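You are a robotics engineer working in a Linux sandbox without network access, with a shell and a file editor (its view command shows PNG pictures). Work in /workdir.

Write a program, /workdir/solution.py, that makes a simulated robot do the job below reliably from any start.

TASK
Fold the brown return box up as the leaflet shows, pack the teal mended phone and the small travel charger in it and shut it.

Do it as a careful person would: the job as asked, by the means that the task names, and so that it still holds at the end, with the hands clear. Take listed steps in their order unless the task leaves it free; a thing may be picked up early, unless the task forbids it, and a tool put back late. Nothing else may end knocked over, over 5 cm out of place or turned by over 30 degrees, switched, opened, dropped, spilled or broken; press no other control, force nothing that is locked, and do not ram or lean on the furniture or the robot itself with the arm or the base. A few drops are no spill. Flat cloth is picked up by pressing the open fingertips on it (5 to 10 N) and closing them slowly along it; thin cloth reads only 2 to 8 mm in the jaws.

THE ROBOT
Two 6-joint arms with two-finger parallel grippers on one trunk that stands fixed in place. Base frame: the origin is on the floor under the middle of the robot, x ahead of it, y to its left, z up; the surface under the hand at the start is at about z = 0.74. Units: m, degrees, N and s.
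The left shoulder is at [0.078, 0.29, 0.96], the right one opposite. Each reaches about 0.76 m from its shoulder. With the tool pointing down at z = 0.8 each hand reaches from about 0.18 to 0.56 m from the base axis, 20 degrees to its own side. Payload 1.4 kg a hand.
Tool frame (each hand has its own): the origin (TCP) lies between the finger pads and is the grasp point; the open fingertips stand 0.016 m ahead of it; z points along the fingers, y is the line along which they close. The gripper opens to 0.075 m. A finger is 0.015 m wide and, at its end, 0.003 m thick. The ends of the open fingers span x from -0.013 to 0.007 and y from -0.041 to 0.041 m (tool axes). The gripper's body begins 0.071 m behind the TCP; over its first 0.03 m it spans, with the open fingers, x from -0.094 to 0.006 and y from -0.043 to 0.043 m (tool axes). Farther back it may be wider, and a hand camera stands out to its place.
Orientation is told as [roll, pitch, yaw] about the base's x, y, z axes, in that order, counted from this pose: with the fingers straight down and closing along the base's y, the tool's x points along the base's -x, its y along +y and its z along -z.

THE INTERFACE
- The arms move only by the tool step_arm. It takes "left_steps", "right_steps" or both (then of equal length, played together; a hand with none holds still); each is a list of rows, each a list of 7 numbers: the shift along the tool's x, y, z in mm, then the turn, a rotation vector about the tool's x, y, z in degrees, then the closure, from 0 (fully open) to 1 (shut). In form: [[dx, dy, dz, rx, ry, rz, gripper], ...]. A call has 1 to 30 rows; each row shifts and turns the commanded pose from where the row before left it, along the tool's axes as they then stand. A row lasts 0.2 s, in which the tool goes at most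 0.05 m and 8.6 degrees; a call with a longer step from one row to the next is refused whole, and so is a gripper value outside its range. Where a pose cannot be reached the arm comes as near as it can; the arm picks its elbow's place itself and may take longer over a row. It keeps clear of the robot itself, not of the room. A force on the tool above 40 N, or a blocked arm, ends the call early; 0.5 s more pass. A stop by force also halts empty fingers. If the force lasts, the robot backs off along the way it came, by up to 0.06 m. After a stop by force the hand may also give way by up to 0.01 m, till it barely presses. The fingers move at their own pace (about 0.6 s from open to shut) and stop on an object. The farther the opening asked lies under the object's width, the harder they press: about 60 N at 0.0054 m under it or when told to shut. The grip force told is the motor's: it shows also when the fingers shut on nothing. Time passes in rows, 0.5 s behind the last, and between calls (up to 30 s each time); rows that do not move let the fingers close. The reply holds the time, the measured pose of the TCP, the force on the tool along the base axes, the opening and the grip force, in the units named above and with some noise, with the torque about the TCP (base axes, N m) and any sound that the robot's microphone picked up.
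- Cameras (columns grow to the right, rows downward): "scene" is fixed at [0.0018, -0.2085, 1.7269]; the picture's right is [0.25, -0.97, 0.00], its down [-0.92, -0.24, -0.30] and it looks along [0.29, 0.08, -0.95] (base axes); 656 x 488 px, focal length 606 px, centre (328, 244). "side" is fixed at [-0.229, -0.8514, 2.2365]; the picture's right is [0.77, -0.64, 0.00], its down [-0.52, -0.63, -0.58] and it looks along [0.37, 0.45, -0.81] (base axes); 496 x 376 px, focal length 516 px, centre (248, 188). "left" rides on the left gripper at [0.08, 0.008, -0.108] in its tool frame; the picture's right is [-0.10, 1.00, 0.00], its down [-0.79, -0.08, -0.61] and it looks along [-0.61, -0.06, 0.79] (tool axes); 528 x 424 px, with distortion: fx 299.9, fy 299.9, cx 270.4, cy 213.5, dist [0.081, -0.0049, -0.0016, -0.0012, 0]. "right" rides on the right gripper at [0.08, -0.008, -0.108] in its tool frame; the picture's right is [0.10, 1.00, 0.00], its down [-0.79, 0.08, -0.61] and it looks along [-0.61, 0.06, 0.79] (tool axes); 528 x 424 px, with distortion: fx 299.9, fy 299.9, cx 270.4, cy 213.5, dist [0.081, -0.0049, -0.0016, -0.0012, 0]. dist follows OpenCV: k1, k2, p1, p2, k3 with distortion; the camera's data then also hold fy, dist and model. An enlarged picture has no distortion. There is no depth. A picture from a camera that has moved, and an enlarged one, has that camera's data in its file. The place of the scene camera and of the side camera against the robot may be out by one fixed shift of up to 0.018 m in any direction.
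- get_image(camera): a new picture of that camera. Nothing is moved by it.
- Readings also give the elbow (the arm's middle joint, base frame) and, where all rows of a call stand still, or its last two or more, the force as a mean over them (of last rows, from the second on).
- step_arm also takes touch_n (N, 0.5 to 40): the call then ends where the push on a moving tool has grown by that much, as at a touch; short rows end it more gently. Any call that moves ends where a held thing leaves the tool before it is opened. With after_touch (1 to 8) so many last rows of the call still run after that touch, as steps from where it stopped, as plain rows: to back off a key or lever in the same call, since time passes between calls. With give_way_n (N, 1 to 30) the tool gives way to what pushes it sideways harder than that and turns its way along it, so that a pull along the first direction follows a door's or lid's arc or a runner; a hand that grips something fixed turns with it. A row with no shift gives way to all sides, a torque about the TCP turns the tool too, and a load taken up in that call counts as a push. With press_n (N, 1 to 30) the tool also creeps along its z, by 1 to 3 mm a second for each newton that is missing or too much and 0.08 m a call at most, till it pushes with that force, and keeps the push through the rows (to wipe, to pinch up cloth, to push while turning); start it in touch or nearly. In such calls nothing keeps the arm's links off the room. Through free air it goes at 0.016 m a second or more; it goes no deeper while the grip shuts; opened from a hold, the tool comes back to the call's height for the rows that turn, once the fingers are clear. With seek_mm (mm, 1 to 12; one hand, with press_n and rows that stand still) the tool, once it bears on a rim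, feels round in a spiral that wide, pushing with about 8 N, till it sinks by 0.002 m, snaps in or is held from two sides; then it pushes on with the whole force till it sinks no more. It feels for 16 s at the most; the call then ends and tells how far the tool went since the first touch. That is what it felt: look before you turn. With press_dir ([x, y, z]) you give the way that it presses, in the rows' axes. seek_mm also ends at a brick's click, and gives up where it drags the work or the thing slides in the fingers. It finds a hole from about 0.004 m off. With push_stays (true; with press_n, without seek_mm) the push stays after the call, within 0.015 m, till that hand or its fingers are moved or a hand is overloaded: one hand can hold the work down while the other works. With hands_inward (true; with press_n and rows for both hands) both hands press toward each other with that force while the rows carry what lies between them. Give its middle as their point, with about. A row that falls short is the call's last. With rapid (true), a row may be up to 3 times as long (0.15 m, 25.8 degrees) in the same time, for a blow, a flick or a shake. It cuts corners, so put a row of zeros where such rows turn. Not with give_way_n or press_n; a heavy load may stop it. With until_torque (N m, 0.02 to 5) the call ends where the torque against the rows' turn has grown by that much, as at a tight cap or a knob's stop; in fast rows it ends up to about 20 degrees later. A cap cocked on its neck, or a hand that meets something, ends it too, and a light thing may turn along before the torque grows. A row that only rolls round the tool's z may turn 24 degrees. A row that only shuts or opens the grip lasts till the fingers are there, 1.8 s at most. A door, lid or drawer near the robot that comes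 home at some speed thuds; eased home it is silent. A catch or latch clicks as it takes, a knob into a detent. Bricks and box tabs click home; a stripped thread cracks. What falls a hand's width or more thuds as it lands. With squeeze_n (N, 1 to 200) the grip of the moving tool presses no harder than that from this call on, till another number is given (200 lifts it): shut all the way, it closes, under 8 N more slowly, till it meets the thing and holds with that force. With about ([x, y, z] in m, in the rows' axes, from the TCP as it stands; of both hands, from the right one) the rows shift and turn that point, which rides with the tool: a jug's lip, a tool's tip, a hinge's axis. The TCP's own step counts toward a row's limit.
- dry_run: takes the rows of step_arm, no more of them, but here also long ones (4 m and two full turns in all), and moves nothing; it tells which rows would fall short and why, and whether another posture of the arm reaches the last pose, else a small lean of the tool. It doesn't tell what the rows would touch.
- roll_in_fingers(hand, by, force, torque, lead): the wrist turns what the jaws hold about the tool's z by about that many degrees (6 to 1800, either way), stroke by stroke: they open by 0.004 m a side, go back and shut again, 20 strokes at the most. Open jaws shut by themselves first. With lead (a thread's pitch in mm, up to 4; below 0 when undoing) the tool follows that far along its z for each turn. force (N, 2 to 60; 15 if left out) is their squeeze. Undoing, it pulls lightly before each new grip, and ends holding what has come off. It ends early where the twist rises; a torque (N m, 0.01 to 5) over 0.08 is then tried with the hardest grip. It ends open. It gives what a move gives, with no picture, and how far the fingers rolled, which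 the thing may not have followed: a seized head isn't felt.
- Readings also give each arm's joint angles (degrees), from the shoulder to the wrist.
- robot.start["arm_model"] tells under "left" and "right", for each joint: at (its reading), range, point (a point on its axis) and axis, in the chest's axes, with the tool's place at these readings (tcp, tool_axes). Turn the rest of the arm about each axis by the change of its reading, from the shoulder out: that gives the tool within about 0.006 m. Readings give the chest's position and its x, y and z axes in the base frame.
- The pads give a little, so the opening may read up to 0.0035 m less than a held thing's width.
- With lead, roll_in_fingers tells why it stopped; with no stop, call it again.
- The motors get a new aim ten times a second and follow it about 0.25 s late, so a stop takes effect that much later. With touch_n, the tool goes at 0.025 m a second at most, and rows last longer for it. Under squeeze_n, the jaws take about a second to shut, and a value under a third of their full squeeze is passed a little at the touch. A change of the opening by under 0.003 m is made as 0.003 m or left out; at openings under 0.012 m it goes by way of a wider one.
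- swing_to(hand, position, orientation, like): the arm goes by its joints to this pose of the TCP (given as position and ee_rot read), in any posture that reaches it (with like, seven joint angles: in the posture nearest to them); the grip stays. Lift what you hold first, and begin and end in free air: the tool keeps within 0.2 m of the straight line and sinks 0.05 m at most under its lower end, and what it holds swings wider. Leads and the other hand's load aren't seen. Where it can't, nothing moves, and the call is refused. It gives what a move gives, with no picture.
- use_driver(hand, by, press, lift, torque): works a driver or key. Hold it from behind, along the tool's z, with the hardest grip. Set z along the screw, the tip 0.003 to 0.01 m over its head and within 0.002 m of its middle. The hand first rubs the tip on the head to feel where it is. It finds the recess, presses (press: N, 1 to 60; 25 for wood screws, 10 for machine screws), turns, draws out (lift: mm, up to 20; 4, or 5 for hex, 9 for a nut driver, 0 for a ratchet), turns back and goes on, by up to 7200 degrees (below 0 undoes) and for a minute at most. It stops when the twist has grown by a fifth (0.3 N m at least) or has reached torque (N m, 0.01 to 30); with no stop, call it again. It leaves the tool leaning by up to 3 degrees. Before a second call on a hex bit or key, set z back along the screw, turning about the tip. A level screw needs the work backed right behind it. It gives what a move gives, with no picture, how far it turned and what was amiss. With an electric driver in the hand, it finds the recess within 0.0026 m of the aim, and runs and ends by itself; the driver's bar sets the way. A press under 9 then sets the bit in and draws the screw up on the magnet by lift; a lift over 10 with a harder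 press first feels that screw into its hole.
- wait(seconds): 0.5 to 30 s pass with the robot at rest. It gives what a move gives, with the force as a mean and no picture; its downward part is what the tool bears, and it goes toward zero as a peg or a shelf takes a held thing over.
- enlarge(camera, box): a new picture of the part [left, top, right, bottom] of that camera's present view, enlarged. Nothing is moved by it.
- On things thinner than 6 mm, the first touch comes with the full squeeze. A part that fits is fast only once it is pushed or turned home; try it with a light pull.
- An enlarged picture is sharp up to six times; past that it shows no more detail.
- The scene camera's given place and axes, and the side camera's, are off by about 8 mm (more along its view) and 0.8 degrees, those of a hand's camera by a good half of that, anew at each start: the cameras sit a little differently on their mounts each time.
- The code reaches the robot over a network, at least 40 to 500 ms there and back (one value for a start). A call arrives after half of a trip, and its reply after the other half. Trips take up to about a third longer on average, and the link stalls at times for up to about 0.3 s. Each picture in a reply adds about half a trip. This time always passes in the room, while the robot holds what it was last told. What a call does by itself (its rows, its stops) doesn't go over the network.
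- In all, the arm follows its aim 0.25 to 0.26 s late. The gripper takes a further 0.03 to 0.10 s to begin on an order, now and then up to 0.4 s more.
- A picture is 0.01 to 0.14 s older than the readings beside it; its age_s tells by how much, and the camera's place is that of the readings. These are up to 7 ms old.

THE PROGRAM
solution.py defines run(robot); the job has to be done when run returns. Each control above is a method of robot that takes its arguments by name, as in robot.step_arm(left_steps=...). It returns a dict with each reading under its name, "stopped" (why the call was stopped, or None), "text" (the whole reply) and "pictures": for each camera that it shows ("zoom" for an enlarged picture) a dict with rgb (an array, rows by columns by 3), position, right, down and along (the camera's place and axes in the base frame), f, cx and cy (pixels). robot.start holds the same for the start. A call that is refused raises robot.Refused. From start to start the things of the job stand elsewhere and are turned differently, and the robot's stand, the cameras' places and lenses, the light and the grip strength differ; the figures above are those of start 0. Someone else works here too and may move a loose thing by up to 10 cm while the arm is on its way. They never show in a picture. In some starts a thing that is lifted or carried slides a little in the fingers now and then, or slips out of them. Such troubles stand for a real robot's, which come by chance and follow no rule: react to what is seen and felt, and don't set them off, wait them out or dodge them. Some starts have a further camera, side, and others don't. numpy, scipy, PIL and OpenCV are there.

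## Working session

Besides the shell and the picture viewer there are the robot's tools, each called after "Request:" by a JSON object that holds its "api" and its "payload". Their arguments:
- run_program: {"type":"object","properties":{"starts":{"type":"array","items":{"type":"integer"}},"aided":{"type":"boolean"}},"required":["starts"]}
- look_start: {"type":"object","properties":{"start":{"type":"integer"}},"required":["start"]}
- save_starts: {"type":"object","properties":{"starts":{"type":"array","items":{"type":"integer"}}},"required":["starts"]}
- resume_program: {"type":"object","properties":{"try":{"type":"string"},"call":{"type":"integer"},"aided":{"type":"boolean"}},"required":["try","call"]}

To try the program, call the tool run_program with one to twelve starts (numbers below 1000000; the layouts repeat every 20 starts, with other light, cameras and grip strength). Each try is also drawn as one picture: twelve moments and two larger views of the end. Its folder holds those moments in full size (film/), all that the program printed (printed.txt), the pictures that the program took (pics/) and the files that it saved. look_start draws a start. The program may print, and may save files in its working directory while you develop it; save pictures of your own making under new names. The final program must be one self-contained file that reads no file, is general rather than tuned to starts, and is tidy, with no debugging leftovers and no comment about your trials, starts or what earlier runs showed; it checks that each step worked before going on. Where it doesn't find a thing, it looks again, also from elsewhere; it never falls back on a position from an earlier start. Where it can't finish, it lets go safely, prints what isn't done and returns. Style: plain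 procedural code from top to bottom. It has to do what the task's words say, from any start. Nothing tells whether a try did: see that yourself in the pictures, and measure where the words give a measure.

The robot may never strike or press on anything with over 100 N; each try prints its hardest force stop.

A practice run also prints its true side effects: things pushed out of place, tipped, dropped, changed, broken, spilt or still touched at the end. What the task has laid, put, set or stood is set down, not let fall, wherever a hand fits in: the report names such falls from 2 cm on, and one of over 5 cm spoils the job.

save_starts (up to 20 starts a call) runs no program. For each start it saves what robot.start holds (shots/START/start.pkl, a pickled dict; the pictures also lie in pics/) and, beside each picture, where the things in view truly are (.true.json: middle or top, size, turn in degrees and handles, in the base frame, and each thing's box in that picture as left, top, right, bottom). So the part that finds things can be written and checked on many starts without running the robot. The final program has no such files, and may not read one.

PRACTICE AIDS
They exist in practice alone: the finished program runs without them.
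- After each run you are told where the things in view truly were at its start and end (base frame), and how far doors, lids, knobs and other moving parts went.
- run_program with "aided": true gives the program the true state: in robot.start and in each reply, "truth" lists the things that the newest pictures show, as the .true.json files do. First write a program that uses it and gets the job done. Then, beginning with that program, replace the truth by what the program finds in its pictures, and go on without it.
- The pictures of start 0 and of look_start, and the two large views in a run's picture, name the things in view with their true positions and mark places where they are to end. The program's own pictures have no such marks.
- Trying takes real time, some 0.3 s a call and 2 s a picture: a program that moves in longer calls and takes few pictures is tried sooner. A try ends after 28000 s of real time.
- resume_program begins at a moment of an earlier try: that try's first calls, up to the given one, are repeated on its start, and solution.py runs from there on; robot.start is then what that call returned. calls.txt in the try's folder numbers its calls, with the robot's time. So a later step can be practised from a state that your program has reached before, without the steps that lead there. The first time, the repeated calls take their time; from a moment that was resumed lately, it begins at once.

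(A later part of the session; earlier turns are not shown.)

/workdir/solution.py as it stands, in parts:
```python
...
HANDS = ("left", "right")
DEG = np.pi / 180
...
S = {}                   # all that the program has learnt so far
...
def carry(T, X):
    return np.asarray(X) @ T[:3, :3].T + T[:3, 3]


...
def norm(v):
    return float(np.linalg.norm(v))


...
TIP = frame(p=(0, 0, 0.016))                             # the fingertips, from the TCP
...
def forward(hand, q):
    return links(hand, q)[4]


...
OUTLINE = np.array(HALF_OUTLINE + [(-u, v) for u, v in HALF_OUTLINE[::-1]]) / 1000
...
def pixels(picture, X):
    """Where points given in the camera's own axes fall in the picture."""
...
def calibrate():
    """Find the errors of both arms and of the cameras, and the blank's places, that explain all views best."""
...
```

```bash
cd /workdir && cat src/b_see.py
```

```text
# ---------------------------------------------------------------- the blank (mm; u to its right, v toward the lid)

HALF_OUTLINE = [
    (27.5, -145.3), (30.5, -148.3), (60.5, -148.3), (63, -145.3), (75.8, -145.3), (78.7, -107.7), (79, -102),
    (83.3, -102), (83.3, -68), (82, -62), (82.5, -59), (84.8, -59), (84.8, -109.3), (109.3, -109.3), (119, -89.5),
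    (119, -59), (121, -59), (121, 59), (119, 59), (119, 85), (109, 105), (85, 105), (85, 59), (82, 59), (82, 102),
    (78.3, 102), (78.3, 107.3), (83.5, 108.2), (88.3, 111.3), (96.3, 119.5), (102.5, 129), (108.4, 141),
    (108.4, 195.5), (78.3, 208), (78.3, 215), (72.3, 215.5), (60.5, 245.3)]
OUTLINE = np.array(HALF_OUTLINE + [(-u, v) for u, v in HALF_OUTLINE[::-1]]) / 1000


def edge_samples(polygon, step, shortest):
    """Points along a polygon's longer edges, with the outward normals."""
    turn = np.sign(cv2.contourArea(polygon.astype(np.float32), True))
    points, normals = [], []
    for a, b in zip(polygon, np.roll(polygon, -1, 0)):
        length = norm(b - a)
        if length >= shortest:
            n = max(1, int((length - 0.003) / step))
            for t in (np.arange(n) + 0.5) / n:
                points.append(a + (b - a) * (0.0015 + t * (length - 0.003)) / length)
                normals.append(turn * np.array([b[1] - a[1], a[0] - b[0]]) / length)
    return np.array(points), np.array(normals)


def lying(x, y, yaw):
    return frame(rz(yaw), (x, y, BOARD_Z + CARD / 2))


# ---------------------------------------------------------------- cameras

def camera_frame(picture):
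    u, _, v = np.linalg.svd(np.stack([picture["right"], picture["down"], picture["along"]], 1))
    return frame(u @ v, picture["position"])


def pixels(picture, X):
    """Where points given in the camera's own axes fall in the picture."""
    depth = np.maximum(X[..., 2], 1e-3)
    x, y = X[..., 0] / depth, X[..., 1] / depth
    if picture.get("dist") is not None:
        k1, k2, p1, p2, k3 = picture["dist"]
        r2 = np.minimum(x * x + y * y, 4)
        k = 1 + r2 * (k1 + r2 * (k2 + r2 * k3))
        x, y = x * k + 2 * p1 * x * y + p2 * (r2 + 2 * x * x), y * k + p1 * (r2 + 2 * y * y) + 2 * p2 * x * y
    return np.stack([picture["cx"] + picture["f"] * x, picture["cy"] + picture.get("fy", picture["f"]) * y], -1)


def project(picture, X):
    return pixels(picture, carry(inv(picture["pose"]), X))


def hand_camera(hand, q, side, fix=None):
    fix = S[hand]["fix"] if fix is None else fix
    return true_tip(hand, q, side, fix) @ S[hand]["mount"] @ nudge(fix[12:18])


def look(camera):
    picture = dict(S["robot"].get_image(camera=camera)["pictures"][camera])
    if camera in HANDS:
        picture.update(hand=camera, q=S[camera]["q"], side=play_side(camera), width=S[camera]["width"])
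        picture["pose"] = hand_camera(camera, picture["q"], picture["side"])
    else:
        picture["pose"] = camera_frame(picture) @ nudge(S.get("scene_fix", np.zeros(6)))
    picture["hidden"] = robot_mask(picture)
    return picture


def look_closely(points):
    """An enlarged part of the scene camera's view that holds these points."""
    view = S["scene"]
    spots = project(view, points)
    middle, half = (spots.max(0) + spots.min(0)) / 2, (spots.max(0) - spots.min(0)) / 2 + 8
    size = np.array(view["rgb"].shape[1::-1])
    half = size * np.clip((half / size).max(), 1 / 12, 0.5)
    middle = np.clip(middle, half, size - half)
    box = [int(v) for v in (*(middle - half), *(middle + half))]
    picture = dict(S["robot"].enlarge(camera="scene", box=box)["pictures"]["zoom"])
    picture["pose"] = camera_frame(picture) @ nudge(S.get("scene_fix", np.zeros(6)))
    picture["hidden"] = robot_mask(picture)
    return picture


def corners(xs, ys, zs):
    return np.array([(x, y, z) for x in xs for y in ys for z in zs]) / 1000


BODY = [corners((-80, 75), (-130, 130), (1480,)), corners((-90, 170), (-450, 450), (860,))]     # the robot's head and shelf


def hand_shapes(width):
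    """Convex pieces of a gripper, in the axes of its fingertips."""
    shapes = []
    for s in (-1, 1):
        half = width * 500
        cuts = [corners((back, 7), (s * half, s * (half + thick)), (-depth,))
                for depth, back, thick in ((0, -6, 2.5), (29, -32, 8), (52, -55, 18), (77, -98, 28), (90, -98, 28))]
        shapes += [np.vstack(pair) for pair in zip(cuts, cuts[1:])]
    return shapes + [corners((-98, 10), (-48 - width * 100, 48 + width * 100), (-82, -112))]


def arm_shapes(hand):
    """Convex pieces of a whole arm as it stands, in the base frame."""
    T = tip(hand)
    shapes = [carry(T, s) for s in hand_shapes(S[hand]["width"])]
    shapes += [carry(T, corners((-80, -8), (-36, 36), (-110, -165))), carry(T, corners((-20, 80), (-2, 18), (-117, -133))),
               carry(T, corners((72, 112), (-20, 24), (-106, -146)))]
    joints = links(hand, S[hand]["q"])[:4]
    ball = np.vstack([corners((-577, 577), (-577, 577), (-577, 577)), np.eye(3), -np.eye(3)])
    for a, b, radius in zip(joints, joints[1:], (0.06, 0.055, 0.065)):
        shapes.append(np.vstack([a + ball * radius, b + ball * radius]))
    return shapes


def robot_mask(picture):
    """The part of a picture that the robot may cover."""
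    mask = np.zeros(picture["rgb"].shape[:2], np.uint8)
    for hand in HANDS:
        shapes = arm_shapes(hand)
        for shape in shapes[:9] if picture.get("hand") == hand else shapes:
            X = carry(inv(picture["pose"]), shape)
            if (X[:, 2] > 0.01).sum() > 2:
                spots = np.clip(pixels(picture, X[X[:, 2] > 0.01]), -5000, 5000)
                cv2.fillConvexPoly(mask, cv2.convexHull(spots.astype(np.int32)), 1)
    grow = 9 if S.get("calibrated") else 31
    return cv2.dilate(mask, np.ones((grow, grow), np.uint8)) > 0


def sample(image, spots):
    spots = spots.astype(np.float32)
    return cv2.remap(image, spots[..., 0], spots[..., 1], cv2.INTER_LINEAR, borderValue=(np.nan,) * 3)


def brownness(picture):
    rgb = cv2.GaussianBlur(picture["rgb"].astype(np.float32), (0, 0), 0.7)
    return rgb[..., 0] - rgb[..., 2]


def steepest_fall(image, spots, normals, reach):
    """How far along each normal the image falls most steeply, and by how much."""
    steps = np.arange(-reach - 1, reach + 1.01, 0.5)
    profile = sample(image, spots[:, None] + steps[None, :, None] * normals[:, None])
    fall = profile[:, :-4] - profile[:, 4:]
    seen = np.isfinite(fall[:, fall.shape[1] // 2])
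    fall = np.nan_to_num(fall)
    i, k = np.arange(len(fall)), np.clip(fall.argmax(1), 1, fall.shape[1] - 2)
    a, b, c = fall[i, k - 1], fall[i, k], fall[i, k + 1]
    return steps[2:-2][k] + 0.5 * np.clip(0.5 * (a - c) / np.minimum(a - 2 * b + c, -1e-6), -1, 1), b * seen


def from_above(picture, image, xs, ys, z):
    """The image as a map of the plane at height z: rows along x, columns along y."""
    x, y = np.meshgrid(xs, ys, indexing="ij")
    X = carry(inv(picture["pose"]), np.stack([x, y, np.full_like(x, z)], -1))
    spots = pixels(picture, X)
    spots[X[..., 2] < 0.02] = -9
    return sample(image, spots)


def warmth(picture):
    rgb = cv2.GaussianBlur(picture["rgb"].astype(np.float32), (0, 0), 0.8)
    return (rgb[..., 0] - rgb[..., 2]) / (rgb[..., 0] + rgb[..., 2] + 10)


def search_blank(picture):
    """The best match of the blank's outline on the table, and how clearly it stands out."""
    cell, half = 0.005, 56
    xs, ys = np.arange(-0.1, 1.0, cell), np.arange(-0.5, 0.75, cell)
    image = warmth(picture)
    image[picture["hidden"]] = np.nan
    view = from_above(picture, image, xs, ys, BOARD_Z + CARD)
    known = np.isfinite(view).astype(np.float32)
    view = np.nan_to_num(view)
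    best = (-1, None)
    for yaw in np.arange(0, 360, 5) * DEG:
        inside = np.zeros((2 * half + 1,) * 2, np.uint8)
        cv2.fillPoly(inside, [np.int32(((OUTLINE @ rz(yaw)[:2, :2].T)[:, ::-1] / cell + half) * 16)], 1, shift=4)
        around = cv2.dilate(inside, np.ones((9, 9), np.uint8)) - inside
        rim = inside - cv2.erode(inside, np.ones((9, 9), np.uint8))
        means = []
        for part in (rim, around):
            part = (part / part.sum()).astype(np.float32)
            share = cv2.matchTemplate(known, part, cv2.TM_CCORR)
            means.append(cv2.matchTemplate(view, part, cv2.TM_CCORR) / np.maximum(share, 0.01))
        score = (means[0] - means[1]) * np.sqrt(np.clip(share, 0, 1)) * (share > 0.4)
        i, j = np.unravel_index(score.argmax(), score.shape)
        if score[i, j] > best[0]:
            best = (score[i, j], lying(xs[i + half], ys[j + half], yaw))
    return best


def aim_roughly(picture, image, pose, points, normals):
    """Turn the camera so that the blank's outline best parts the card from what lies around it."""
    turns = Rotation.from_rotvec(corners(range(-10, 11), range(-10, 11), range(-6, 7, 2)) * 1000 * DEG).as_matrix()
    inner, outer = (carry(pose, np.c_[points, 0 * points[:, 0]] + s * normals) @ turns.transpose(0, 2, 1) for s in (-0.004, 0.004))
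    fall = sample(image, pixels(picture, inner)) - sample(image, pixels(picture, outer))
    return frame(turns[(np.nansum(fall, 1) / (np.isfinite(fall).sum(1) + 40)).argmax()]) @ pose


def fit_blank(picture, guess, reaches=(30, 20, 10, 5, 3, 3)):
    """The flat blank's pose in the camera's axes, by its outline, with the weight that it deserves."""
    points, normals = edge_samples(OUTLINE, 0.003, 0.008)
    keep = (np.abs(np.abs(points[:, 0]) - 0.0835) > 0.0035) | (np.abs(points[:, 1]) > 0.11)
    points, normals = points[keep], np.c_[normals[keep], np.zeros(keep.sum())]
    image = brownness(picture)
    image[picture["hidden"]] = np.nan
    pose = inv(picture["pose"]) @ guess
    if "hand" in picture:
        pose, reaches = aim_roughly(picture, image, pose, points, normals), (16, 12, 8, 5, 3, 3)
    first = pose
    for reach in reaches:
        facing = ((inv(pose)[:2, 3] - points) * normals[:, :2]).sum(1) > 0
        X = np.c_[points, np.where(facing, -CARD / 2, CARD / 2)]
        spots = pixels(picture, carry(pose, X))
        along = pixels(picture, carry(pose, X + np.cross(UP, normals) * 0.001)) - spots
        across = along[:, ::-1] * (1, -1) / np.maximum(np.linalg.norm(along, axis=1), 1e-9)[:, None]
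        across *= np.sign((across * (pixels(picture, carry(pose, X + normals * 0.001)) - spots)).sum(1))[:, None]
        offset, fall = steepest_fall(image, spots, across, reach)
        good = (fall > 8) & (carry(pose, X)[:, 2] > 0.02)
        if good.sum() < 40:
            return None
        X, across, found = X[good], across[good], (spots + offset[:, None] * across)[good]
        for _ in range(4):
            misses = [((pixels(picture, carry(pose @ nudge(x), X)) - found) * across).sum(1)
                      for x in np.vstack([np.zeros(6), np.eye(6) * 1e-5])]
            miss, J = misses[0], (np.array(misses[1:]) - misses[0]).T / 1e-5
            weight = 1 / (1 + (miss / max(0.5, reach / 6)) ** 2) ** (2 if reach < 8 else 1)
            H = J.T @ (J * weight[:, None])
            prior = np.diag([1e3, 1e3, 1e3, 1e3, 1e3, 1e2]) * reach ** 2
            moved = inv(first) @ pose
            pull = prior @ np.r_[moved[:3, 3], rotvec(moved[:3, :3])]
            pose = pose @ nudge(-np.linalg.solve(H + prior, J.T @ (weight * miss) + pull))
    close = np.abs(miss) < 1
    if close.sum() < 50 or close.mean() < 0.7:
        return None
    return pose, np.linalg.inv(H + np.eye(6))


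def find_edge(picture, image, T, along, across, slopes, least):
    """The line along T's x at which the board gives way to the bright table on its +y side: a frame on it, or None."""
    view = from_above({**picture, "pose": inv(T) @ picture["pose"]}, image, along, across, 0)
    dark = np.maximum(np.roll(view, 12, 1), np.roll(view, 30, 1)) < 0.25
    rise = np.clip(np.nan_to_num(np.roll(view, -3, 1) - np.roll(view, 3, 1)), 0, 0.4) * (dark & (np.roll(view, -8, 1) > 0.2))
    rows = np.arange(len(along))
    lines = np.vstack([np.arange(30, len(across) - 10)[:, None] + np.int32(np.round(slope * along * 1000)) for slope in slopes])
    lines = np.clip(lines, 8, len(across) - 9)
    scores = rise[rows, lines].sum(1)
    if scores.max() < least:
        return None
    columns = lines[scores.argmax()]
    near = rise[rows[:, None], columns[:, None] + np.arange(-7, 8)] ** 2
    good = near.max(1) > 0.4 * np.percentile(near.max(1)[near.max(1) > 0], 70)
    found = (across[columns] + near @ np.arange(-7, 8) / np.maximum(near.sum(1), 1e-9) / 1000)[good]
    dx, dy, x, y = cv2.fitLine(np.float32(np.c_[along[good], found] * 1000), cv2.DIST_WELSCH, 1.0, 0.01, 0.001).ravel()
    slope = np.clip(dy / dx, min(slopes), max(slopes))
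    return T @ frame(rz(np.arctan(slope)), (0, (y - x * slope) / 1000, 0))


def find_board(picture):
    """A frame on the board's left edge at about x = 0.4, whose y points off the board, and the x at which the board begins.
    A near edge that the robot hides is too near to matter."""
    image = np.log(cv2.GaussianBlur(picture["rgb"].astype(np.float32).sum(2), (0, 0), 0.7) + 10)
    blank = np.zeros(image.shape, np.uint8)
    cv2.fillPoly(blank, [np.int32(project(picture, carry(S["box"], np.c_[OUTLINE, 0 * OUTLINE[:, 0]])))], 1)
    image[picture["hidden"] | (cv2.dilate(blank, np.ones((11, 11), np.uint8)) > 0)] = np.nan
    image -= np.nanpercentile(from_above(picture, image, np.arange(0.38, 0.52, 0.004), np.arange(-0.25, 0.12, 0.004), BOARD_Z), 35)
    slopes, first = np.arange(-0.16, 0.16, 0.004), -0.15
    start = frame(p=(0.4, 0, BOARD_Z))
    near = find_edge(picture, image, start @ frame(rz(90 * DEG)), np.arange(-0.33, 0.15, 0.004), np.arange(-0.08, 0.26, 0.001), slopes, 14)
    if near is not None:
        start = start @ frame(rz(yaw_of(near) - 90 * DEG))
        slopes, first = np.arange(-2, 3) * 0.004, (inv(start) @ near)[0, 3]
    edge = find_edge(picture, image, start, np.arange(first, first + 0.55, 0.004), np.arange(0.07, 0.46, 0.001), slopes, 3)
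    if edge is None:
        return None, None
    return edge @ frame(p=(0.4 - edge[0, 3], 0, 0)), edge[0, 3] + first


def find_apexes(picture):
    """The corners of the two open fingertips, where they show against something bright."""
    image = cv2.GaussianBlur(picture["rgb"][..., 0].astype(np.float32), (0, 0), 0.7)
    found = []
    for s in (-1, 1):
        T = inv(S[picture["hand"]]["mount"])
        guess = pixels(picture, carry(T, np.array([APEX * (1, s, 1), APEX * (1, s, 1) + (0, s * 0.0044, -0.024)])))
        x, y = guess[0].astype(int)
        patch = image[y - 50:y + 60, x - 45:x + 45]
        low, high = np.percentile(patch, [4, 60])
        dark = (patch < (low + high) / 2).astype(np.uint8)
        count, labels = cv2.connectedComponents(cv2.morphologyEx(dark, cv2.MORPH_OPEN, np.ones((4, 4), np.uint8)))
        finger = labels == np.bincount(labels[-1], minlength=count + 1)[1:].argmax() + 1
        rows, columns = np.nonzero(finger)
        if high < 2 * low or not len(rows) or not 10 < rows.min() < 90 or finger[rows.min() + 6].sum() > 22:
            return None
        top = np.array([columns[rows <= rows.min() + 1].mean() + x - 45, rows.min() + y - 50.0])
        down = unit(guess[1] - guess[0])
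        out = s * np.array([down[1], -down[0]])
        edge = top + np.arange(7, 26)[:, None] * down
        offset, fall = steepest_fall(-image, edge, np.tile(out, (len(edge), 1)), 6)
        slope, side = np.polyfit(np.arange(7, 26), offset, 1)
        end, fall_end = steepest_fall(-image, top + (side - np.arange(2, 4.1))[:, None] * out, np.tile(-down, (3, 1)), 4)
        if min(fall.min(), fall_end.min()) < 0.2 * (high - low) or abs(slope) > 0.15:
            return None
        found.append(top + side * out - end.mean() * down)
    return np.array(found)


# ---------------------------------------------------------------- calibration

APEX = np.array([0.005, 0.0406, -0.0003])      # outer corner of an open fingertip on the camera's side
# Per arm: joint zeros, shift and tilt of its foot, shift and turn of its camera on the mount.
FIX_GUESS = np.r_[np.zeros(10), -1.0 * DEG, np.zeros(7)]
FIX_SPREAD = np.r_[np.array([1, 1, 1, 3, 3, 3]) * DEG, [0.005] * 3, np.array([0.2, 0.3, 0.05]) * DEG,
                   [0.006] * 3, [0.4 * DEG] * 3]
SCENE_SPREAD = np.r_[[0.012] * 3, [0.8 * DEG] * 3]
VIEW_NOISE = np.diag(np.r_[[0.0005] * 3, [0.1 * DEG] * 3] ** 2)


def use_view(picture, reaches=(30, 20, 10, 5, 3, 3)):
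    """Add a picture of the flat blank to what the calibration goes by."""
    fit = fit_blank(picture, S["box"], reaches)
    if fit is None:
        return False
    hand = picture.get("hand")
    view = dict(seen=fit[0], weight=np.linalg.cholesky(np.linalg.inv(fit[1] + VIEW_NOISE)).T, spell=len(S["spells"]) - 1)
    if hand:
        S[hand]["views"].append(dict(view, q=picture["q"], side=picture["side"]))
        apexes = find_apexes(picture) if picture["width"] > 0.074 else None
        if apexes is not None:
            S[hand]["apexes"].append(apexes)
            S[hand]["lens"] = {k: picture[k] for k in ("f", "fy", "cx", "cy", "dist") if k in picture}
    else:
        S["scene_views"].append(dict(view, pose=camera_frame(picture)))
    return True


def calibrate():
    """Find the errors of both arms and of the cameras, and the blank's places, that explain all views best."""
    def unpack(x):
        fixes = {hand: FIX_GUESS + FIX_SPREAD * x[18 * i:18 * i + 18] for i, hand in enumerate(HANDS)}
        return fixes, SCENE_SPREAD * x[36:42], [lying(*p) for p in x[42:].reshape(-1, 3) * 0.01]

    def misfit(view, camera, box):
        D = inv(view["seen"]) @ inv(camera) @ box
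        return view["weight"] @ np.r_[D[:3, 3], cv2.Rodrigues(D[:3, :3])[0].ravel()]

    def misfits(x):
        fixes, scene, boxes = unpack(x)
        out = [misfit(v, v["pose"] @ nudge(scene), boxes[v["spell"]]) for v in S["scene_views"]]
        for hand in HANDS:
            out += [misfit(v, hand_camera(hand, v["q"], v["side"], fixes[hand]), boxes[v["spell"]]) for v in S[hand]["views"]]
            if S[hand]["apexes"]:
                X = carry(inv(S[hand]["mount"] @ nudge(fixes[hand][12:])), [APEX * (1, -1, 1), APEX])
                out.append((pixels(S[hand]["lens"], X) - np.median(S[hand]["apexes"], 0)).ravel() / 0.4)
        return np.concatenate(out + [x[:42]])

    start = np.r_[S["errors"], np.ravel([(*T[:2, 3], yaw_of(T)) for T in S["spells"]]) * 100]
    result = least_squares(misfits, start, loss="soft_l1", f_scale=2.0, xtol=1e-5, ftol=1e-4, max_nfev=25)
    fixes, S["scene_fix"], S["spells"] = unpack(result.x)
    S["errors"], S["box"] = result.x[:42], S["spells"][-1]
    S["scene"]["pose"] = camera_frame(S["scene"]) @ nudge(S["scene_fix"])
    for hand in HANDS:
        S[hand]["fix"] = fixes[hand]
    return result.fun


def viewpoint(hand, target, R, distance):
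    """The fingertips' pose from which the hand camera has the target just ahead of the fingers."""
    return frame(R, target - R @ (S[hand]["mount"][:3, 3] + distance * unit([-0.38, 0, 0.92])))


def park(hand):
    return frame(tool(-UP, [-1, 0, 0]), (0.22, 0.46 if hand == "left" else -0.46, 0.96))
```

```bash
cd /workdir && diff src_158/d_move.py src/d_move.py; cat src/dev.py
```

```text
121,123c121,124
< def panel_way(H, R, length, peak, righting, along=0.0):
<     """Poses and pushes that turn a panel of this length up to the peak. The hand begins with the axes R and rights itself
<     as the panel rises, so that the panel's edge rides on the fingers for as long as it can."""
---
> def panel_way(H, R, length, peak, righting, along=0.0, rest=41):
>     """Poses and pushes that turn a panel of this length from its rest up to the peak. The hand begins with the axes R and
>     rights itself as the panel rises, so that the panel's edge rides on the fingers for as long as it can. Once the tips take
>     over, they also bear down, so as not to slide off the edge."""
125c126
<     for angle in np.linspace(28, peak, int((peak - 28) / 5)):
---
>     for angle in np.linspace(rest - 8, peak, int((peak - rest + 8) / 5)):
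127c128
<         radius = length - np.interp(angle - righting, (35, 90), (0.016, 0.012))
---
>         radius = length - np.interp(angle - righting, (35, 90), (0.0135, 0.012))
129c130,131
<         force = np.interp(angle, (28, 55, 150), (0.01, 0.095, 0.11)) / np.interp(angle - turn, (45, 60), (length, radius))
---
>         torque = np.interp(angle, (rest - 8, 1.6 * rest, 150), (0.01, 0.095, 0.11))
>         ahead = np.interp(angle, (max(righting + 45, 85), max(righting + 60, 105), 140, 170), (5, 18, 18, 0))
131c133
<         pushes.append([(H[:3, :3] @ ry(-(angle + 5) * DEG) @ UP * force, T[:3, 3])])
---
>         pushes.append([(H[:3, :3] @ ry(-(angle + ahead) * DEG) @ UP * torque / np.interp(angle - turn, (45, 60), (length, radius)), T[:3, 3])])
153c155
<         poses, pushes = panel_way(H, R, length, peak, righting, along)
---
>         poses, pushes = panel_way(H, R, length, peak, righting, along, np.clip(S["angles"][name], 41, 80))


# ---------------------------------------------------------------- development only
import pickle, time, os
np.set_printoptions(suppress=True, precision=1, linewidth=200)


class Counted:
    def __init__(self, robot, n=0):
        self.robot, self.n, self.start, self.Refused, self.last = robot, n, robot.start, robot.Refused, robot.start

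    def __getattr__(self, name):
        def call(**kw):
            self.n += 1
            self.last = getattr(self.robot, name)(**kw)
            if S.get("forces") and name == "step_arm":
                h = S["forces"]
                print(self.n, np.array(self.last[h + "_wrist_force"]), np.array(self.last[h + "_torque"]) * 100, np.array(self.last[h + "_position"]) * 1000)
            for l in self.last["text"].splitlines():
                if "heard" in l: print(">>", self.n, l[7:30], end=" ")
            return self.last
        return call


def ckpt(name):
    pickle.dump(({k: v for k, v in S.items() if k != "robot"}, S["robot"].n), open(f"ck_{name}.pkl", "wb"))
    open("ck.txt", "a").write(f"{name} {S['robot'].n}\n")


def restore(robot, path):
    state, n = pickle.load(open(path, "rb"))
    S.clear(); S.update(state); S["robot"] = Counted(robot, n)
    if "near" not in S: S["near"] = 0.25


def auto(robot):
    import glob
    for d in sorted(glob.glob("/workdir/runs/*_start*"), reverse=True)[:400]:
        if not os.path.exists(d + "/ck.txt") or not os.path.exists(d + "/calls.txt"): continue
        times = {l.split()[0]: float(l.split()[1]) for l in open(d + "/calls.txt") if l[0].isdigit()}
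        for name, n in [l.split() for l in open(d + "/ck.txt")][::-1]:
            if abs(times.get(n, -9) - robot.start["time_s"]) < 0.2:
                state, m = pickle.load(open(f"{d}/ck_{name}.pkl", "rb"))
                if m == int(n) and all(norm(np.subtract(state["reply"][h + "_position"], robot.start[h + "_position"])) < 0.008 for h in HANDS):
                    restore(robot, f"{d}/ck_{name}.pkl")
                    return name
    raise RuntimeError("no checkpoint")


def truth():
    return {t["name"].replace("brown return box", "").strip() or "box": t for t in S["robot"].last.get("truth", [])}


def tell(label="", *hands):
    t = truth()
    s = label
    for k, v in t.items():
        pass
    for h in hands:
        s += f" {h[0]}{np.int32(np.round(inbox_(tip(h)[:3, 3])))} w{S[h]['width'] * 1000:.0f} F{np.int32(np.round(S['reply'][h + '_wrist_force']))}"
    if "box" in t: s += " " + box_off(t)
    s += " | " + ", ".join(f"{abbr(short(k))} {v['now']:.0f}" for k, v in sorted(t.items()) if "now" in v and abs(v["now"]) > 2.9 and not any(w in k for w in S.get("mute", ["back ear"])))
    snd = {k: v for k, v in S["reply"].items() if "sound" in k or "hear" in k}
    print(s, snd or "")


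def keep(name, picture):
    pickle.dump((picture, truth(), {k: S[k] for k in ("box", "angles", "gauge") if k in S}), open(f"p_{name}.pkl", "wb"))
    cv2.imwrite(f"p_{name}.png", picture["rgb"][..., ::-1])


def snap(name, r=0.15, c=None):
    c = S["box"][:3, 3] if c is None else c
    keep(name, look_closely(c + corners((-r * 700, r * 700), (-r * 700, r * 700), (0, 40))))


def short(k):
    return {"front wall": "front", "wall top": "top", "inner wall": "inner", "back wall": "back", "lid flap": "flap"}.get(k, k.replace("lid wing", "wing"))


def cheat(name="seen"):
    """Follow the box by the truth (aided runs only)."""
    p = look_closely(spot(0, 30) + corners((-190, 190), (-190, 190), (0, 40)))
    t = truth()
    if "box" in t:
        T = lying(*t["box"]["centre"][:2], t["box"]["yaw"] * DEG)
        if "gauge" not in S: S["gauge"] = S["box"] @ inv(T)
        S["box"] = S["gauge"] @ T
    for k, v in t.items():
        if "now" in v: S["angles"][short(k)] = v["now"]
    if name:
        keep(f"{S['robot'].n:04d}_" + name.replace(" ", "_"), p); tell(f"{S['robot'].n} {name}:")


def peek(label, *hands):
    if not any(w in label for w in S.get("peeks", [])): return
    p = look(hands[0])
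    t = truth()
    keep(f"{S['robot'].n}_" + label.replace(" ", "_"), p)
    tell(label, *hands)




def inbox_(p):
    return carry(inv(S["box"]), p) * 1000


def trace(hand, T):
    p = look(S["trace"] if S["trace"] in HANDS else hand)
    keep(f"{S['robot'].n}_tr", p)
    t = truth()
    print(f"w{S[hand]['width'] * 1000:.0f}", inbox_(tip(hand)[:3, 3]), inbox_(tip(hand)[:3, 3]) - inbox_(T[:3, 3]), "F", inbox_(np.array(S["reply"][hand + "_wrist_force"]) / 1000 + S["box"][:3, 3]),
          box_off(t), ", ".join(f"{short(k).replace('left ', 'L').replace('right ', 'R')} {v['now']:.0f}" for k, v in t.items() if "now" in v and abs(v["now"]) > 2.9 and any(w in k for w in S.get("watch", [""]))))


def model_force(hand):
    q = S[hand]["q"]; T = true_tip(hand, q)
    J = np.array([np.r_[(true_tip(hand, q + e * 1e-5) - T)[:3, 3], rotvec(true_tip(hand, q + e * 1e-5)[:3, :3] @ T[:3, :3].T)] for e in np.eye(6)]) / 1e-5
    return inbox_(np.linalg.solve(J, STIFFNESS * (S[hand]["aim"] - q))[:3] / 1000 + S["box"][:3, 3])


def extra():
    return [l for l in S["reply"]["text"].splitlines() if not l.startswith(("left", "right", "chest", "time"))]


def abbr(k):
    return k.replace("left ", "L").replace("right ", "R").replace(" ear", "E").replace("front", "fr").replace("back", "bk")


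def report(pictures, state, match, seen):
    t = truth()
    n = S["robot"].n
    line = f"{n} {str(S.get('what'))[:6]}" + f" m{match * 100:.0f}/{seen * 100:.0f}" * int(match < 0.96 or seen < 0.75) + f" {state['x']:.0f},{state['y']:.0f},{state['yaw']:.0f}"
    if "box" in t and "gauge" in S:
        T = S["gauge"] @ lying(*t["box"]["centre"][:2], t["box"]["yaw"] * DEG)
        e = np.array([state['x'] - T[0, 3] * 1000, state['y'] - T[1, 3] * 1000, wrap(state['yaw'] * DEG - yaw_of(T)) / DEG])
        if np.abs(e).max() > 1.6: line += f" ERR {e}"
        if t["box"]["tilt"]: line += f" TILT {t['box']['tilt']}"
    now = {short(k): v["now"] for k, v in t.items() if "now" in v}
    old = S.get("before", state)
    for k in CREASES:
        off = k in now and abs(now[k] - state[k]) > (7 if k not in S["caught"] else 12)
        if off or abs(state[k] - old[k]) > 6 and k not in S["caught"]:
            line += f" {abbr(k)} {state[k]:.0f}" + (f"({now[k]:.0f}{'!' * off})" if k in now else "")
    print(line)
    for i, p in enumerate(pictures):
        name = f"{n:04d}_{i}_" + re.sub(r"\W", "_", str(S.get("what")))[:12]
        p = {k: v for k, v in p.items() if k not in ("card", "flutes", "unsure")}
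        pickle.dump((p, t, dict({k: S[k] for k in ("box", "angles", "gauge", "touched", "caught", "before") if k in S}, state=state)), open(f"p_{name}.pkl", "wb"))
        cv2.imwrite(f"p_{name}.png", p["rgb"][..., ::-1])


def gauge():
    look_at_blank()
    t = truth()
    if "box" in t: S["gauge"] = S["box"] @ inv(lying(*t["box"]["centre"][:2], t["box"]["yaw"] * DEG))


def box_off(t):
    if "box" not in t or "gauge" not in S: return ""
    D = inv(S["box"]) @ S["gauge"] @ lying(*t["box"]["centre"][:2], t["box"]["yaw"] * DEG)
    return f"box{D[0, 3] * 1000:+.0f}{D[1, 3] * 1000:+.0f}{yaw_of(D) / DEG:+.0f}t{t['box']['tilt']}"


def polar(hand, H, label):
    if not S.get("trace"):
        return print(label, end=" ")
    keep(f"{S['robot'].n}_tr", look(hand))
    t = {short(k): v for k, v in truth().items()}
    name = S["touched"][-1][0]
    q = S[hand]["q"]; T = true_tip(hand, q)
    J = np.array([np.r_[(true_tip(hand, q + e * 1e-5) - T)[:3, 3], rotvec(true_tip(hand, q + e * 1e-5)[:3, :3] @ T[:3, :3].T)] for e in np.eye(6)]) / 1e-5
    rest = (S[hand]["aim"] - q - S[hand]["load"]) / friction(hand, q)
    if name in t:
        a = t[name]["now"] * DEG
        c = carry(inv(H), carry(S["gauge"], t[name]["centre"])) * 1000
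        half = 19.7 if "side" in name else 15.8
        p = carry(inv(H), tip(hand)[:3, 3]) * 1000
        root = c - half * np.array([np.cos(a), 0, np.sin(a)])
        label += f" true {a / DEG:.0f} r{(p - root) @ (np.cos(a), 0, np.sin(a)):.0f} n{(p - root) @ (-np.sin(a), 0, np.cos(a)):.0f} root {root[0]:.0f},{root[2]:.0f}"
    print(label)


def where():
    import traceback
    return "/".join(f"{f.name[:9]}:{f.lineno}" if i == 0 else f.name[:9] for i, f in enumerate(
        [f for f in traceback.extract_stack()[::-1] if f.name not in ("where", "log", "send", "follow", "go", "settle", "<lambda>", "travel", "come_to")][:2]))


def log(aims, was):
    with open("log.pkl", "ab") as f:
        for h in aims:
            pickle.dump((S["robot"].n, h, where(), np.array(aims[h]), was[h], S[h]["q"], S[h]["load"], S[h].get("goal"), S[h]["fix"], S["reply"][h + "_wrist_force"]), f)


def to_file(f):
    import contextlib
    def g(*a):
        if not S.get("tofile") or a[0] == "blocked": return f(*a)
        with open("trace.txt", "a") as out, contextlib.redirect_stdout(out):
            if f.__name__ != "peek": print(S["robot"].n, end=" ")
            return f(*a)
    return g


peek, polar, trace = to_file(peek), to_file(polar), to_file(trace)
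```

```bash
cd /workdir && ls runs | tail -9 && cat w/ed.py && cat w/t63.py | head -40 && cat runs/160_start34/printed.txt | head -30; ls runs/160_start34 | head -40
```

```text
159_start0
160_start22
160_start25
160_start27
160_start28
160_start30
160_start31
160_start34
160_start39
def sub(name, *pairs):
    p = "/workdir/src/" + name
    s = open(p).read()
    for old, new in pairs:
        assert s.count(old) == 1, (name, s.count(old), old)
        s = s.replace(old, new)
    open(p, "w").write(s)


def cut(name, start, end, new):
    p = "/workdir/src/" + name
    s = open(p).read()
    assert s.count(start) == 1, (name, s.count(start), start)
    i = s.index(start)
    j = s.index(end, i + 1) if end else len(s)
    open(p, "w").write(s[:i] + new + s[j:])
import sys; sys.path.insert(0, "/workdir")
from solution import *
EDGE=[184,246,325,244,229,356,217,300,211,211,352,306,345,177,186,167,155,234,165,323]
NEAR=[206,288,297,190,234,256,216,374,328,251,203,340,249,170,270,180,235,322,244,348]
YAW=[41,-55,135,-36,90,134,-92,7,144,-123,-90,-93,-73,119,113,-93,-48,-169,-26,-20]
def setup(i):
    for h in HANDS: S[h]=dict(fix=FIX_GUESS.copy())
    S["edge"]=frame(p=(0.4,EDGE[i]/1000,BOARD_Z)); S["near"]=NEAR[i]/1000; S["angles"]=dict.fromkeys(CREASES,0.0)
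if __name__=="__main__":
  for i in range(20):
    setup(i)
    side="right" if YAW[i]<0 else "left"
    S["box"]=side_station(side)
    H=crease(other(side)+" side"); out=heading(H[:3,0])
    s=f"{i:2d} {np.int32(S['box'][:2,3]*1000)} "
    for off,cam in ((0,90),(0,70),(15,90),(15,70),(25,90),(-12,90)):
        R=leaning(out+off,52,out+off+cam)
        under=touching(R,carry(H,(0.033,0,-0.0074)),-UP)
        s+=f"| {slack('left',under):3.0f}"+"".join(f"{least_slack('left',panel_way(H,R,0.0395,143,r)[0]):4.0f}" for r in (58,28))
    near=-np.sign(S["box"][0,1])
    P=carry(H,(-0.085,0,0))+S["box"][:3,1]*near*0.04
    s+=" pin "+"".join(f"{slack('right',touching(R,P,-UP)):4.0f}" for R in leans_of("right",out+180,(42,)))
    print(s)
cal 1.92 13.9 [(5, 2), (7, 2)] edge 0.185 4 0.261
40 room 515,99,112
62 lay th 442,111,95
f 2.1 r 28 f 6.3 c -12 138 first 447,126,95 Lside 72
f 3.5 r 58 Could not second this time: a crease does not yield
215 second 451,119,91 ERR [-0.6 -1.6  0.1] Rside 83(85) RfrE 0(-7!) RbkE 0(-7!)
lag 7 STOP set_grip:402/slide_box row 1 (left hand): the force on the tool passed its limit a
Could not move the box this time: stopped in row 1 (left hand): the force on the tool passed its limit at 40 N (the readings are from after the stop); the commanded pose is now the measured one
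253 move t 400,113,7 RbkE 0(-7!)
STOP fold_ear:1436/fold_ears row 1 (left hand): the force on the tool passed its limit a
Could not ears this time: stopped in row 1 (left hand): the force on the tool passed its limit at 43 N (the readings are from after the stop); the commanded pose is now the measured one
281 ears 400,113,7 RbkE 0(-7!)
STOP fold_ear:1436/fold_ears row 6 (left hand): the force on the tool passed its limit a
Could not ears this time: stopped in row 6 (left hand): the force on the tool passed its limit at 40 N (the readings are from after the stop); the commanded pose is now the measured one
310 ears 400,113,7 RbkE 0(-7!)
STOP fold_ear:1436/fold_ears row 6 (left hand): the force on the tool passed its limit a
Could not ears this time: stopped in row 6 (left hand): the force on the tool passed its limit at 40 N (the readings are from after the stop); the commanded pose is now the measured one
339 ears m96/100 400,113,7 RbkE 0(-7!)
NOT DONE: could not ears
calls.txt
ck.txt
ck_138.pkl
ck_215.pkl
ck_253.pkl
ck_281.pkl
ck_310.pkl
ck_339.pkl
ck_40.pkl
ck_62.pkl
ck_cal.pkl
ck_first.pkl
ck_room.pkl
ck_second.pkl
film
film.png
log.pkl
p_0040_0_room.pkl
p_0040_0_room.png
p_0062_0_lay_the_blan.pkl
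p_0062_0_lay_the_blan.png
p_0138_0_first.pkl
p_0138_0_first.png
p_0215_0_second.pkl
p_0215_0_second.png
p_0253_0_move_the_box.pkl
p_0253_0_move_the_box.png
p_0281_0_ears.pkl
p_0281_0_ears.png
p_0310_0_ears.pkl
p_0310_0_ears.png
p_0339_0_ears.pkl
p_0339_0_ears.png
pics
printed.txt
solution.py
trace.txt
```

```bash
cd /workdir && cat > w/t70.py <<'E'
import sys, glob; sys.path.insert(0, "/workdir")
from solution import *
def load(d):
    state, n = pickle.load(open(d + "/ck_cal.pkl", "rb")); S.clear(); S.update(state)
if __name__ == "__main__":
  for d in sys.argv[1:]:
    load(d)
    r = calibrate()
    k = 0; print(d, "rms", np.sqrt((r**2).mean()).round(2), "spells", len(S["spells"]))
    for v in S["scene_views"]: print(" scene", v["spell"], r[k:k+6]); k += 6
    for h in HANDS:
        for v in S[h]["views"]: print(" ", h, v["spell"], r[k:k+6], np.int32(v["q"] / DEG)); k += 6
        if S[h]["apexes"]: print("  apex", r[k:k+4], np.array(S[h]["apexes"]).reshape(-1, 4).tolist().__repr__()[:0], np.round(np.array(S[h]["apexes"]).reshape(-1, 4), 1).tolist()); k += 4
    print(r[k:k+18], r[k+18:k+36], r[k+36:], sep="\n")
E
python3 w/t70.py runs/160_start34 runs/160_start31; ls runs/160_start34/pics | head -40
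```

```text
runs/160_start34 rms 1.92 spells 1
 scene 0 [ 0.   0.   0.  -0.2  0.1 -0.1]
  left 0 [-0.6  2.3  9.8 -4.6 -1.8  2.2] [-45  38  93  35 -30  28]
  left 0 [ 3.7 13.9 -0.1  2.  -0.7  0.5] [-25  35 101  11   0  -4]
  left 0 [-0.4 -1.9  0.9  1.1  0.1  1.1] [ -5  36  91  33  31 -33]
  left 0 [-0.8  0.2 -1.5 -0.3  2.   1.6] [-22  50  49  71   1 -61]
  left 0 [ 0.6 -3.1  0.6  0.3 -0.9  1.6] [-24  62  40  69   1  -5]
  apex [ 0.7 -0.2 -0.5  0. ]  [[170.9, 176.6, 356.0, 159.4], [170.9, 176.6, 356.1, 159.4]]
  right 0 [-1.   0.2  2.1 -1.1  0.1 -0.8] [41 51 36 77  0  0]
  right 0 [ 0.3 -0.9 -0.1  0.2 -1.  -0.3] [40 52 50 57 -1 58]
  right 0 [ 0.2 -0.3  0.5 -1.   1.3  0.7] [ 25  62  43  55 -31  34]
  right 0 [-0.5  0.5 -1.6  1.6  0.3  0.3] [40 58 59 32 -1  0]
  right 0 [-0.5 -1.2  0.4  0.7 -0.6  1.1] [ 56  59  49  51  28 -32]
  right 0 [ 1.   0.5 -0.1 -0.5  0.4  1.1] [ 42  61  32  69   0 -58]
  right 0 [ 0.5  0.9 -1.2  0.5 -0.8 -1. ] [41 61 49 45 -1  0]
  apex [ 0.   0.  -0.2  0.3]  [[174.8, 162.1, 345.6, 176.2], [174.8, 162.2, 345.7, 176.2]]
[ 0.3  2.   4.4 -1.2  0.5  1.8  0.3 -0.2  4.9  0.7  0.2  0.   0.4  0.4  1.8 -1.4  0.6  1.1]
[ 0.3  0.9  0.3  0.3  0.6  0.2  0.1  0.2 -0.3  0.1  0.3  0.   0.7  0.8 -0.1  0.2  1.   1.1]
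[-0.5  1.  -0.4 -0.   0.2  0. ]
runs/160_start31 rms 0.89 spells 1
 scene 0 [-0.   0.  -0.   0.   0.1  0. ]
  left 0 [-0.6 -1.3  0.5  0.1 -1.2  0.6] [-17  34  62  78   0   0]
  left 0 [ 2.3  1.7  0.9  1.8  1.  -3.4] [-17  47  50  80   0  59]
  left 0 [-0.8 -0.  -0.  -0.7 -1.1  0.1] [-37  33 100  33 -31  28]
  left 0 [ 1.5 -0.7 -0.4 -2.1  0.1  0.2] [-17  30 109  11   0   1]
  left 0 [0.8 0.8 0.1 0.3 0.8 0.3] [  3  31  99  33  30 -26]
  left 0 [-1.5  0.7  0.1  1.8  0.3  1.9] [-14  54  43  81   0 -56]
  left 0 [-1.  -1.8 -1.1 -0.4 -0.1 -0.7] [-16  64  35  78   0   0]
  apex [-0.4  0.1  0.3  0.1]  [[192.9, 177.8, 363.9, 163.1], [192.8, 177.8, 363.9, 163.1], [192.8, 177.8, 363.9, 163.0]]
  right 0 [-0.2 -0.3  2.7  0.6  0.9  0.8] [46 56 28 74  0  0]
  right 0 [-1.1 -1.5  0.3  0.1  0.1 -0.5] [46 56 39 57  1 55]
  right 0 [ 1.6  1.  -2.1 -0.4 -1.   0.1] [ 31  62  46  41 -30  32]
  right 0 [-0.1  1.5 -0.4 -1.  -0.3 -0. ] [47 65 42 36  1 -2]
  right 0 [ 0.9  1.4 -0.  -0.3  0.1  0.3] [ 62  64  50  37  34 -36]
  right 0 [-0.2 -1.7 -0.5  1.2  0.   0.1] [ 48  58  48  49   2 -61]
  right 0 [-0.6 -0.6  0.5 -0.3  0.1 -1.1] [47 70 27 50  2 -3]
  apex [-0.  -0.1  0.1 -0.1]  [[189.9, 173.2, 348.7, 186.3], [189.9, 173.2, 348.8, 186.3], [190.0, 173.2, 348.7, 186.3], [190.1, 173.2, 348.7, 186.3], [190.0, 173.2, 348.7, 186.2]]
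[ 0.2  0.6  0.8  0.2 -0.  -0.4 -0.2  0.3 -0.4  0.3  0.2  0.  -0.6  0.7  0.  -0.2  0.3 -0. ]
[-0.6  0.7  0.9  0.3 -0.6  1.4  0.1 -0.3  0.  -0.3  1.3 -0.   0.  -0.1 -1.7 -2.6 -0.2  0.1]
[ 0.1 -0.3  0.3  0.4 -0.1 -0. ]
000_left.json
000_left.png
000_right.json
000_right.png
000_scene.json
000_scene.png
000_side.json
000_side.png
003_scene.json
003_scene.png
004_zoom.json
004_zoom.png
007_left.json
007_left.png
009_left.json
009_left.png
012_left.json
012_left.png
014_left.json
014_left.png
017_left.json
017_left.png
020_left.json
020_left.png
022_left.json
022_left.png
025_zoom.json
025_zoom.png
028_right.json
028_right.png
031_right.json
031_right.png
033_right.json
033_right.png
036_right.json
036_right.png
038_right.json
038_right.png
041_right.json
041_right.png
```

```bash
cd /workdir && cat > w/t71.py <<'E'
import sys, glob, json; sys.path.insert(0, "/workdir")
from solution import *
from t70 import load
d = sys.argv[1]; hand = sys.argv[2]
load(d)
files = sorted(glob.glob(d + f"/pics/0[0-4]?_{hand}.png"))[1:8]
ims = []
for f in files:
    im = cv2.imread(f); j = json.load(open(f[:-4] + ".json"))
    for k, v in enumerate(S[hand]["views"]):
        cam = (forward(hand, v["q"]) @ TIP @ S[hand]["mount"])[:3, 3]
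        if norm(cam - j["position"]) < 0.004:
            sp = pixels(S[hand]["lens"], carry(v["seen"], np.c_[OUTLINE, 0 * OUTLINE[:, 0]]))
            cv2.polylines(im, [np.int32(sp * 16)], True, (0, 255, 0), 1, shift=4)
            cv2.putText(im, str(k), (5, 20), 0, 0.7, (0, 255, 255))
    ims.append(im)
while len(ims) < 8: ims.append(0 * ims[0])
cv2.imwrite("w/m.png", cv2.resize(np.vstack([np.hstack(ims[:4]), np.hstack(ims[4:])]), None, fx=0.85, fy=0.85))
E
python3 w/t71.py runs/160_start34 left
```

```text
(no output)
```

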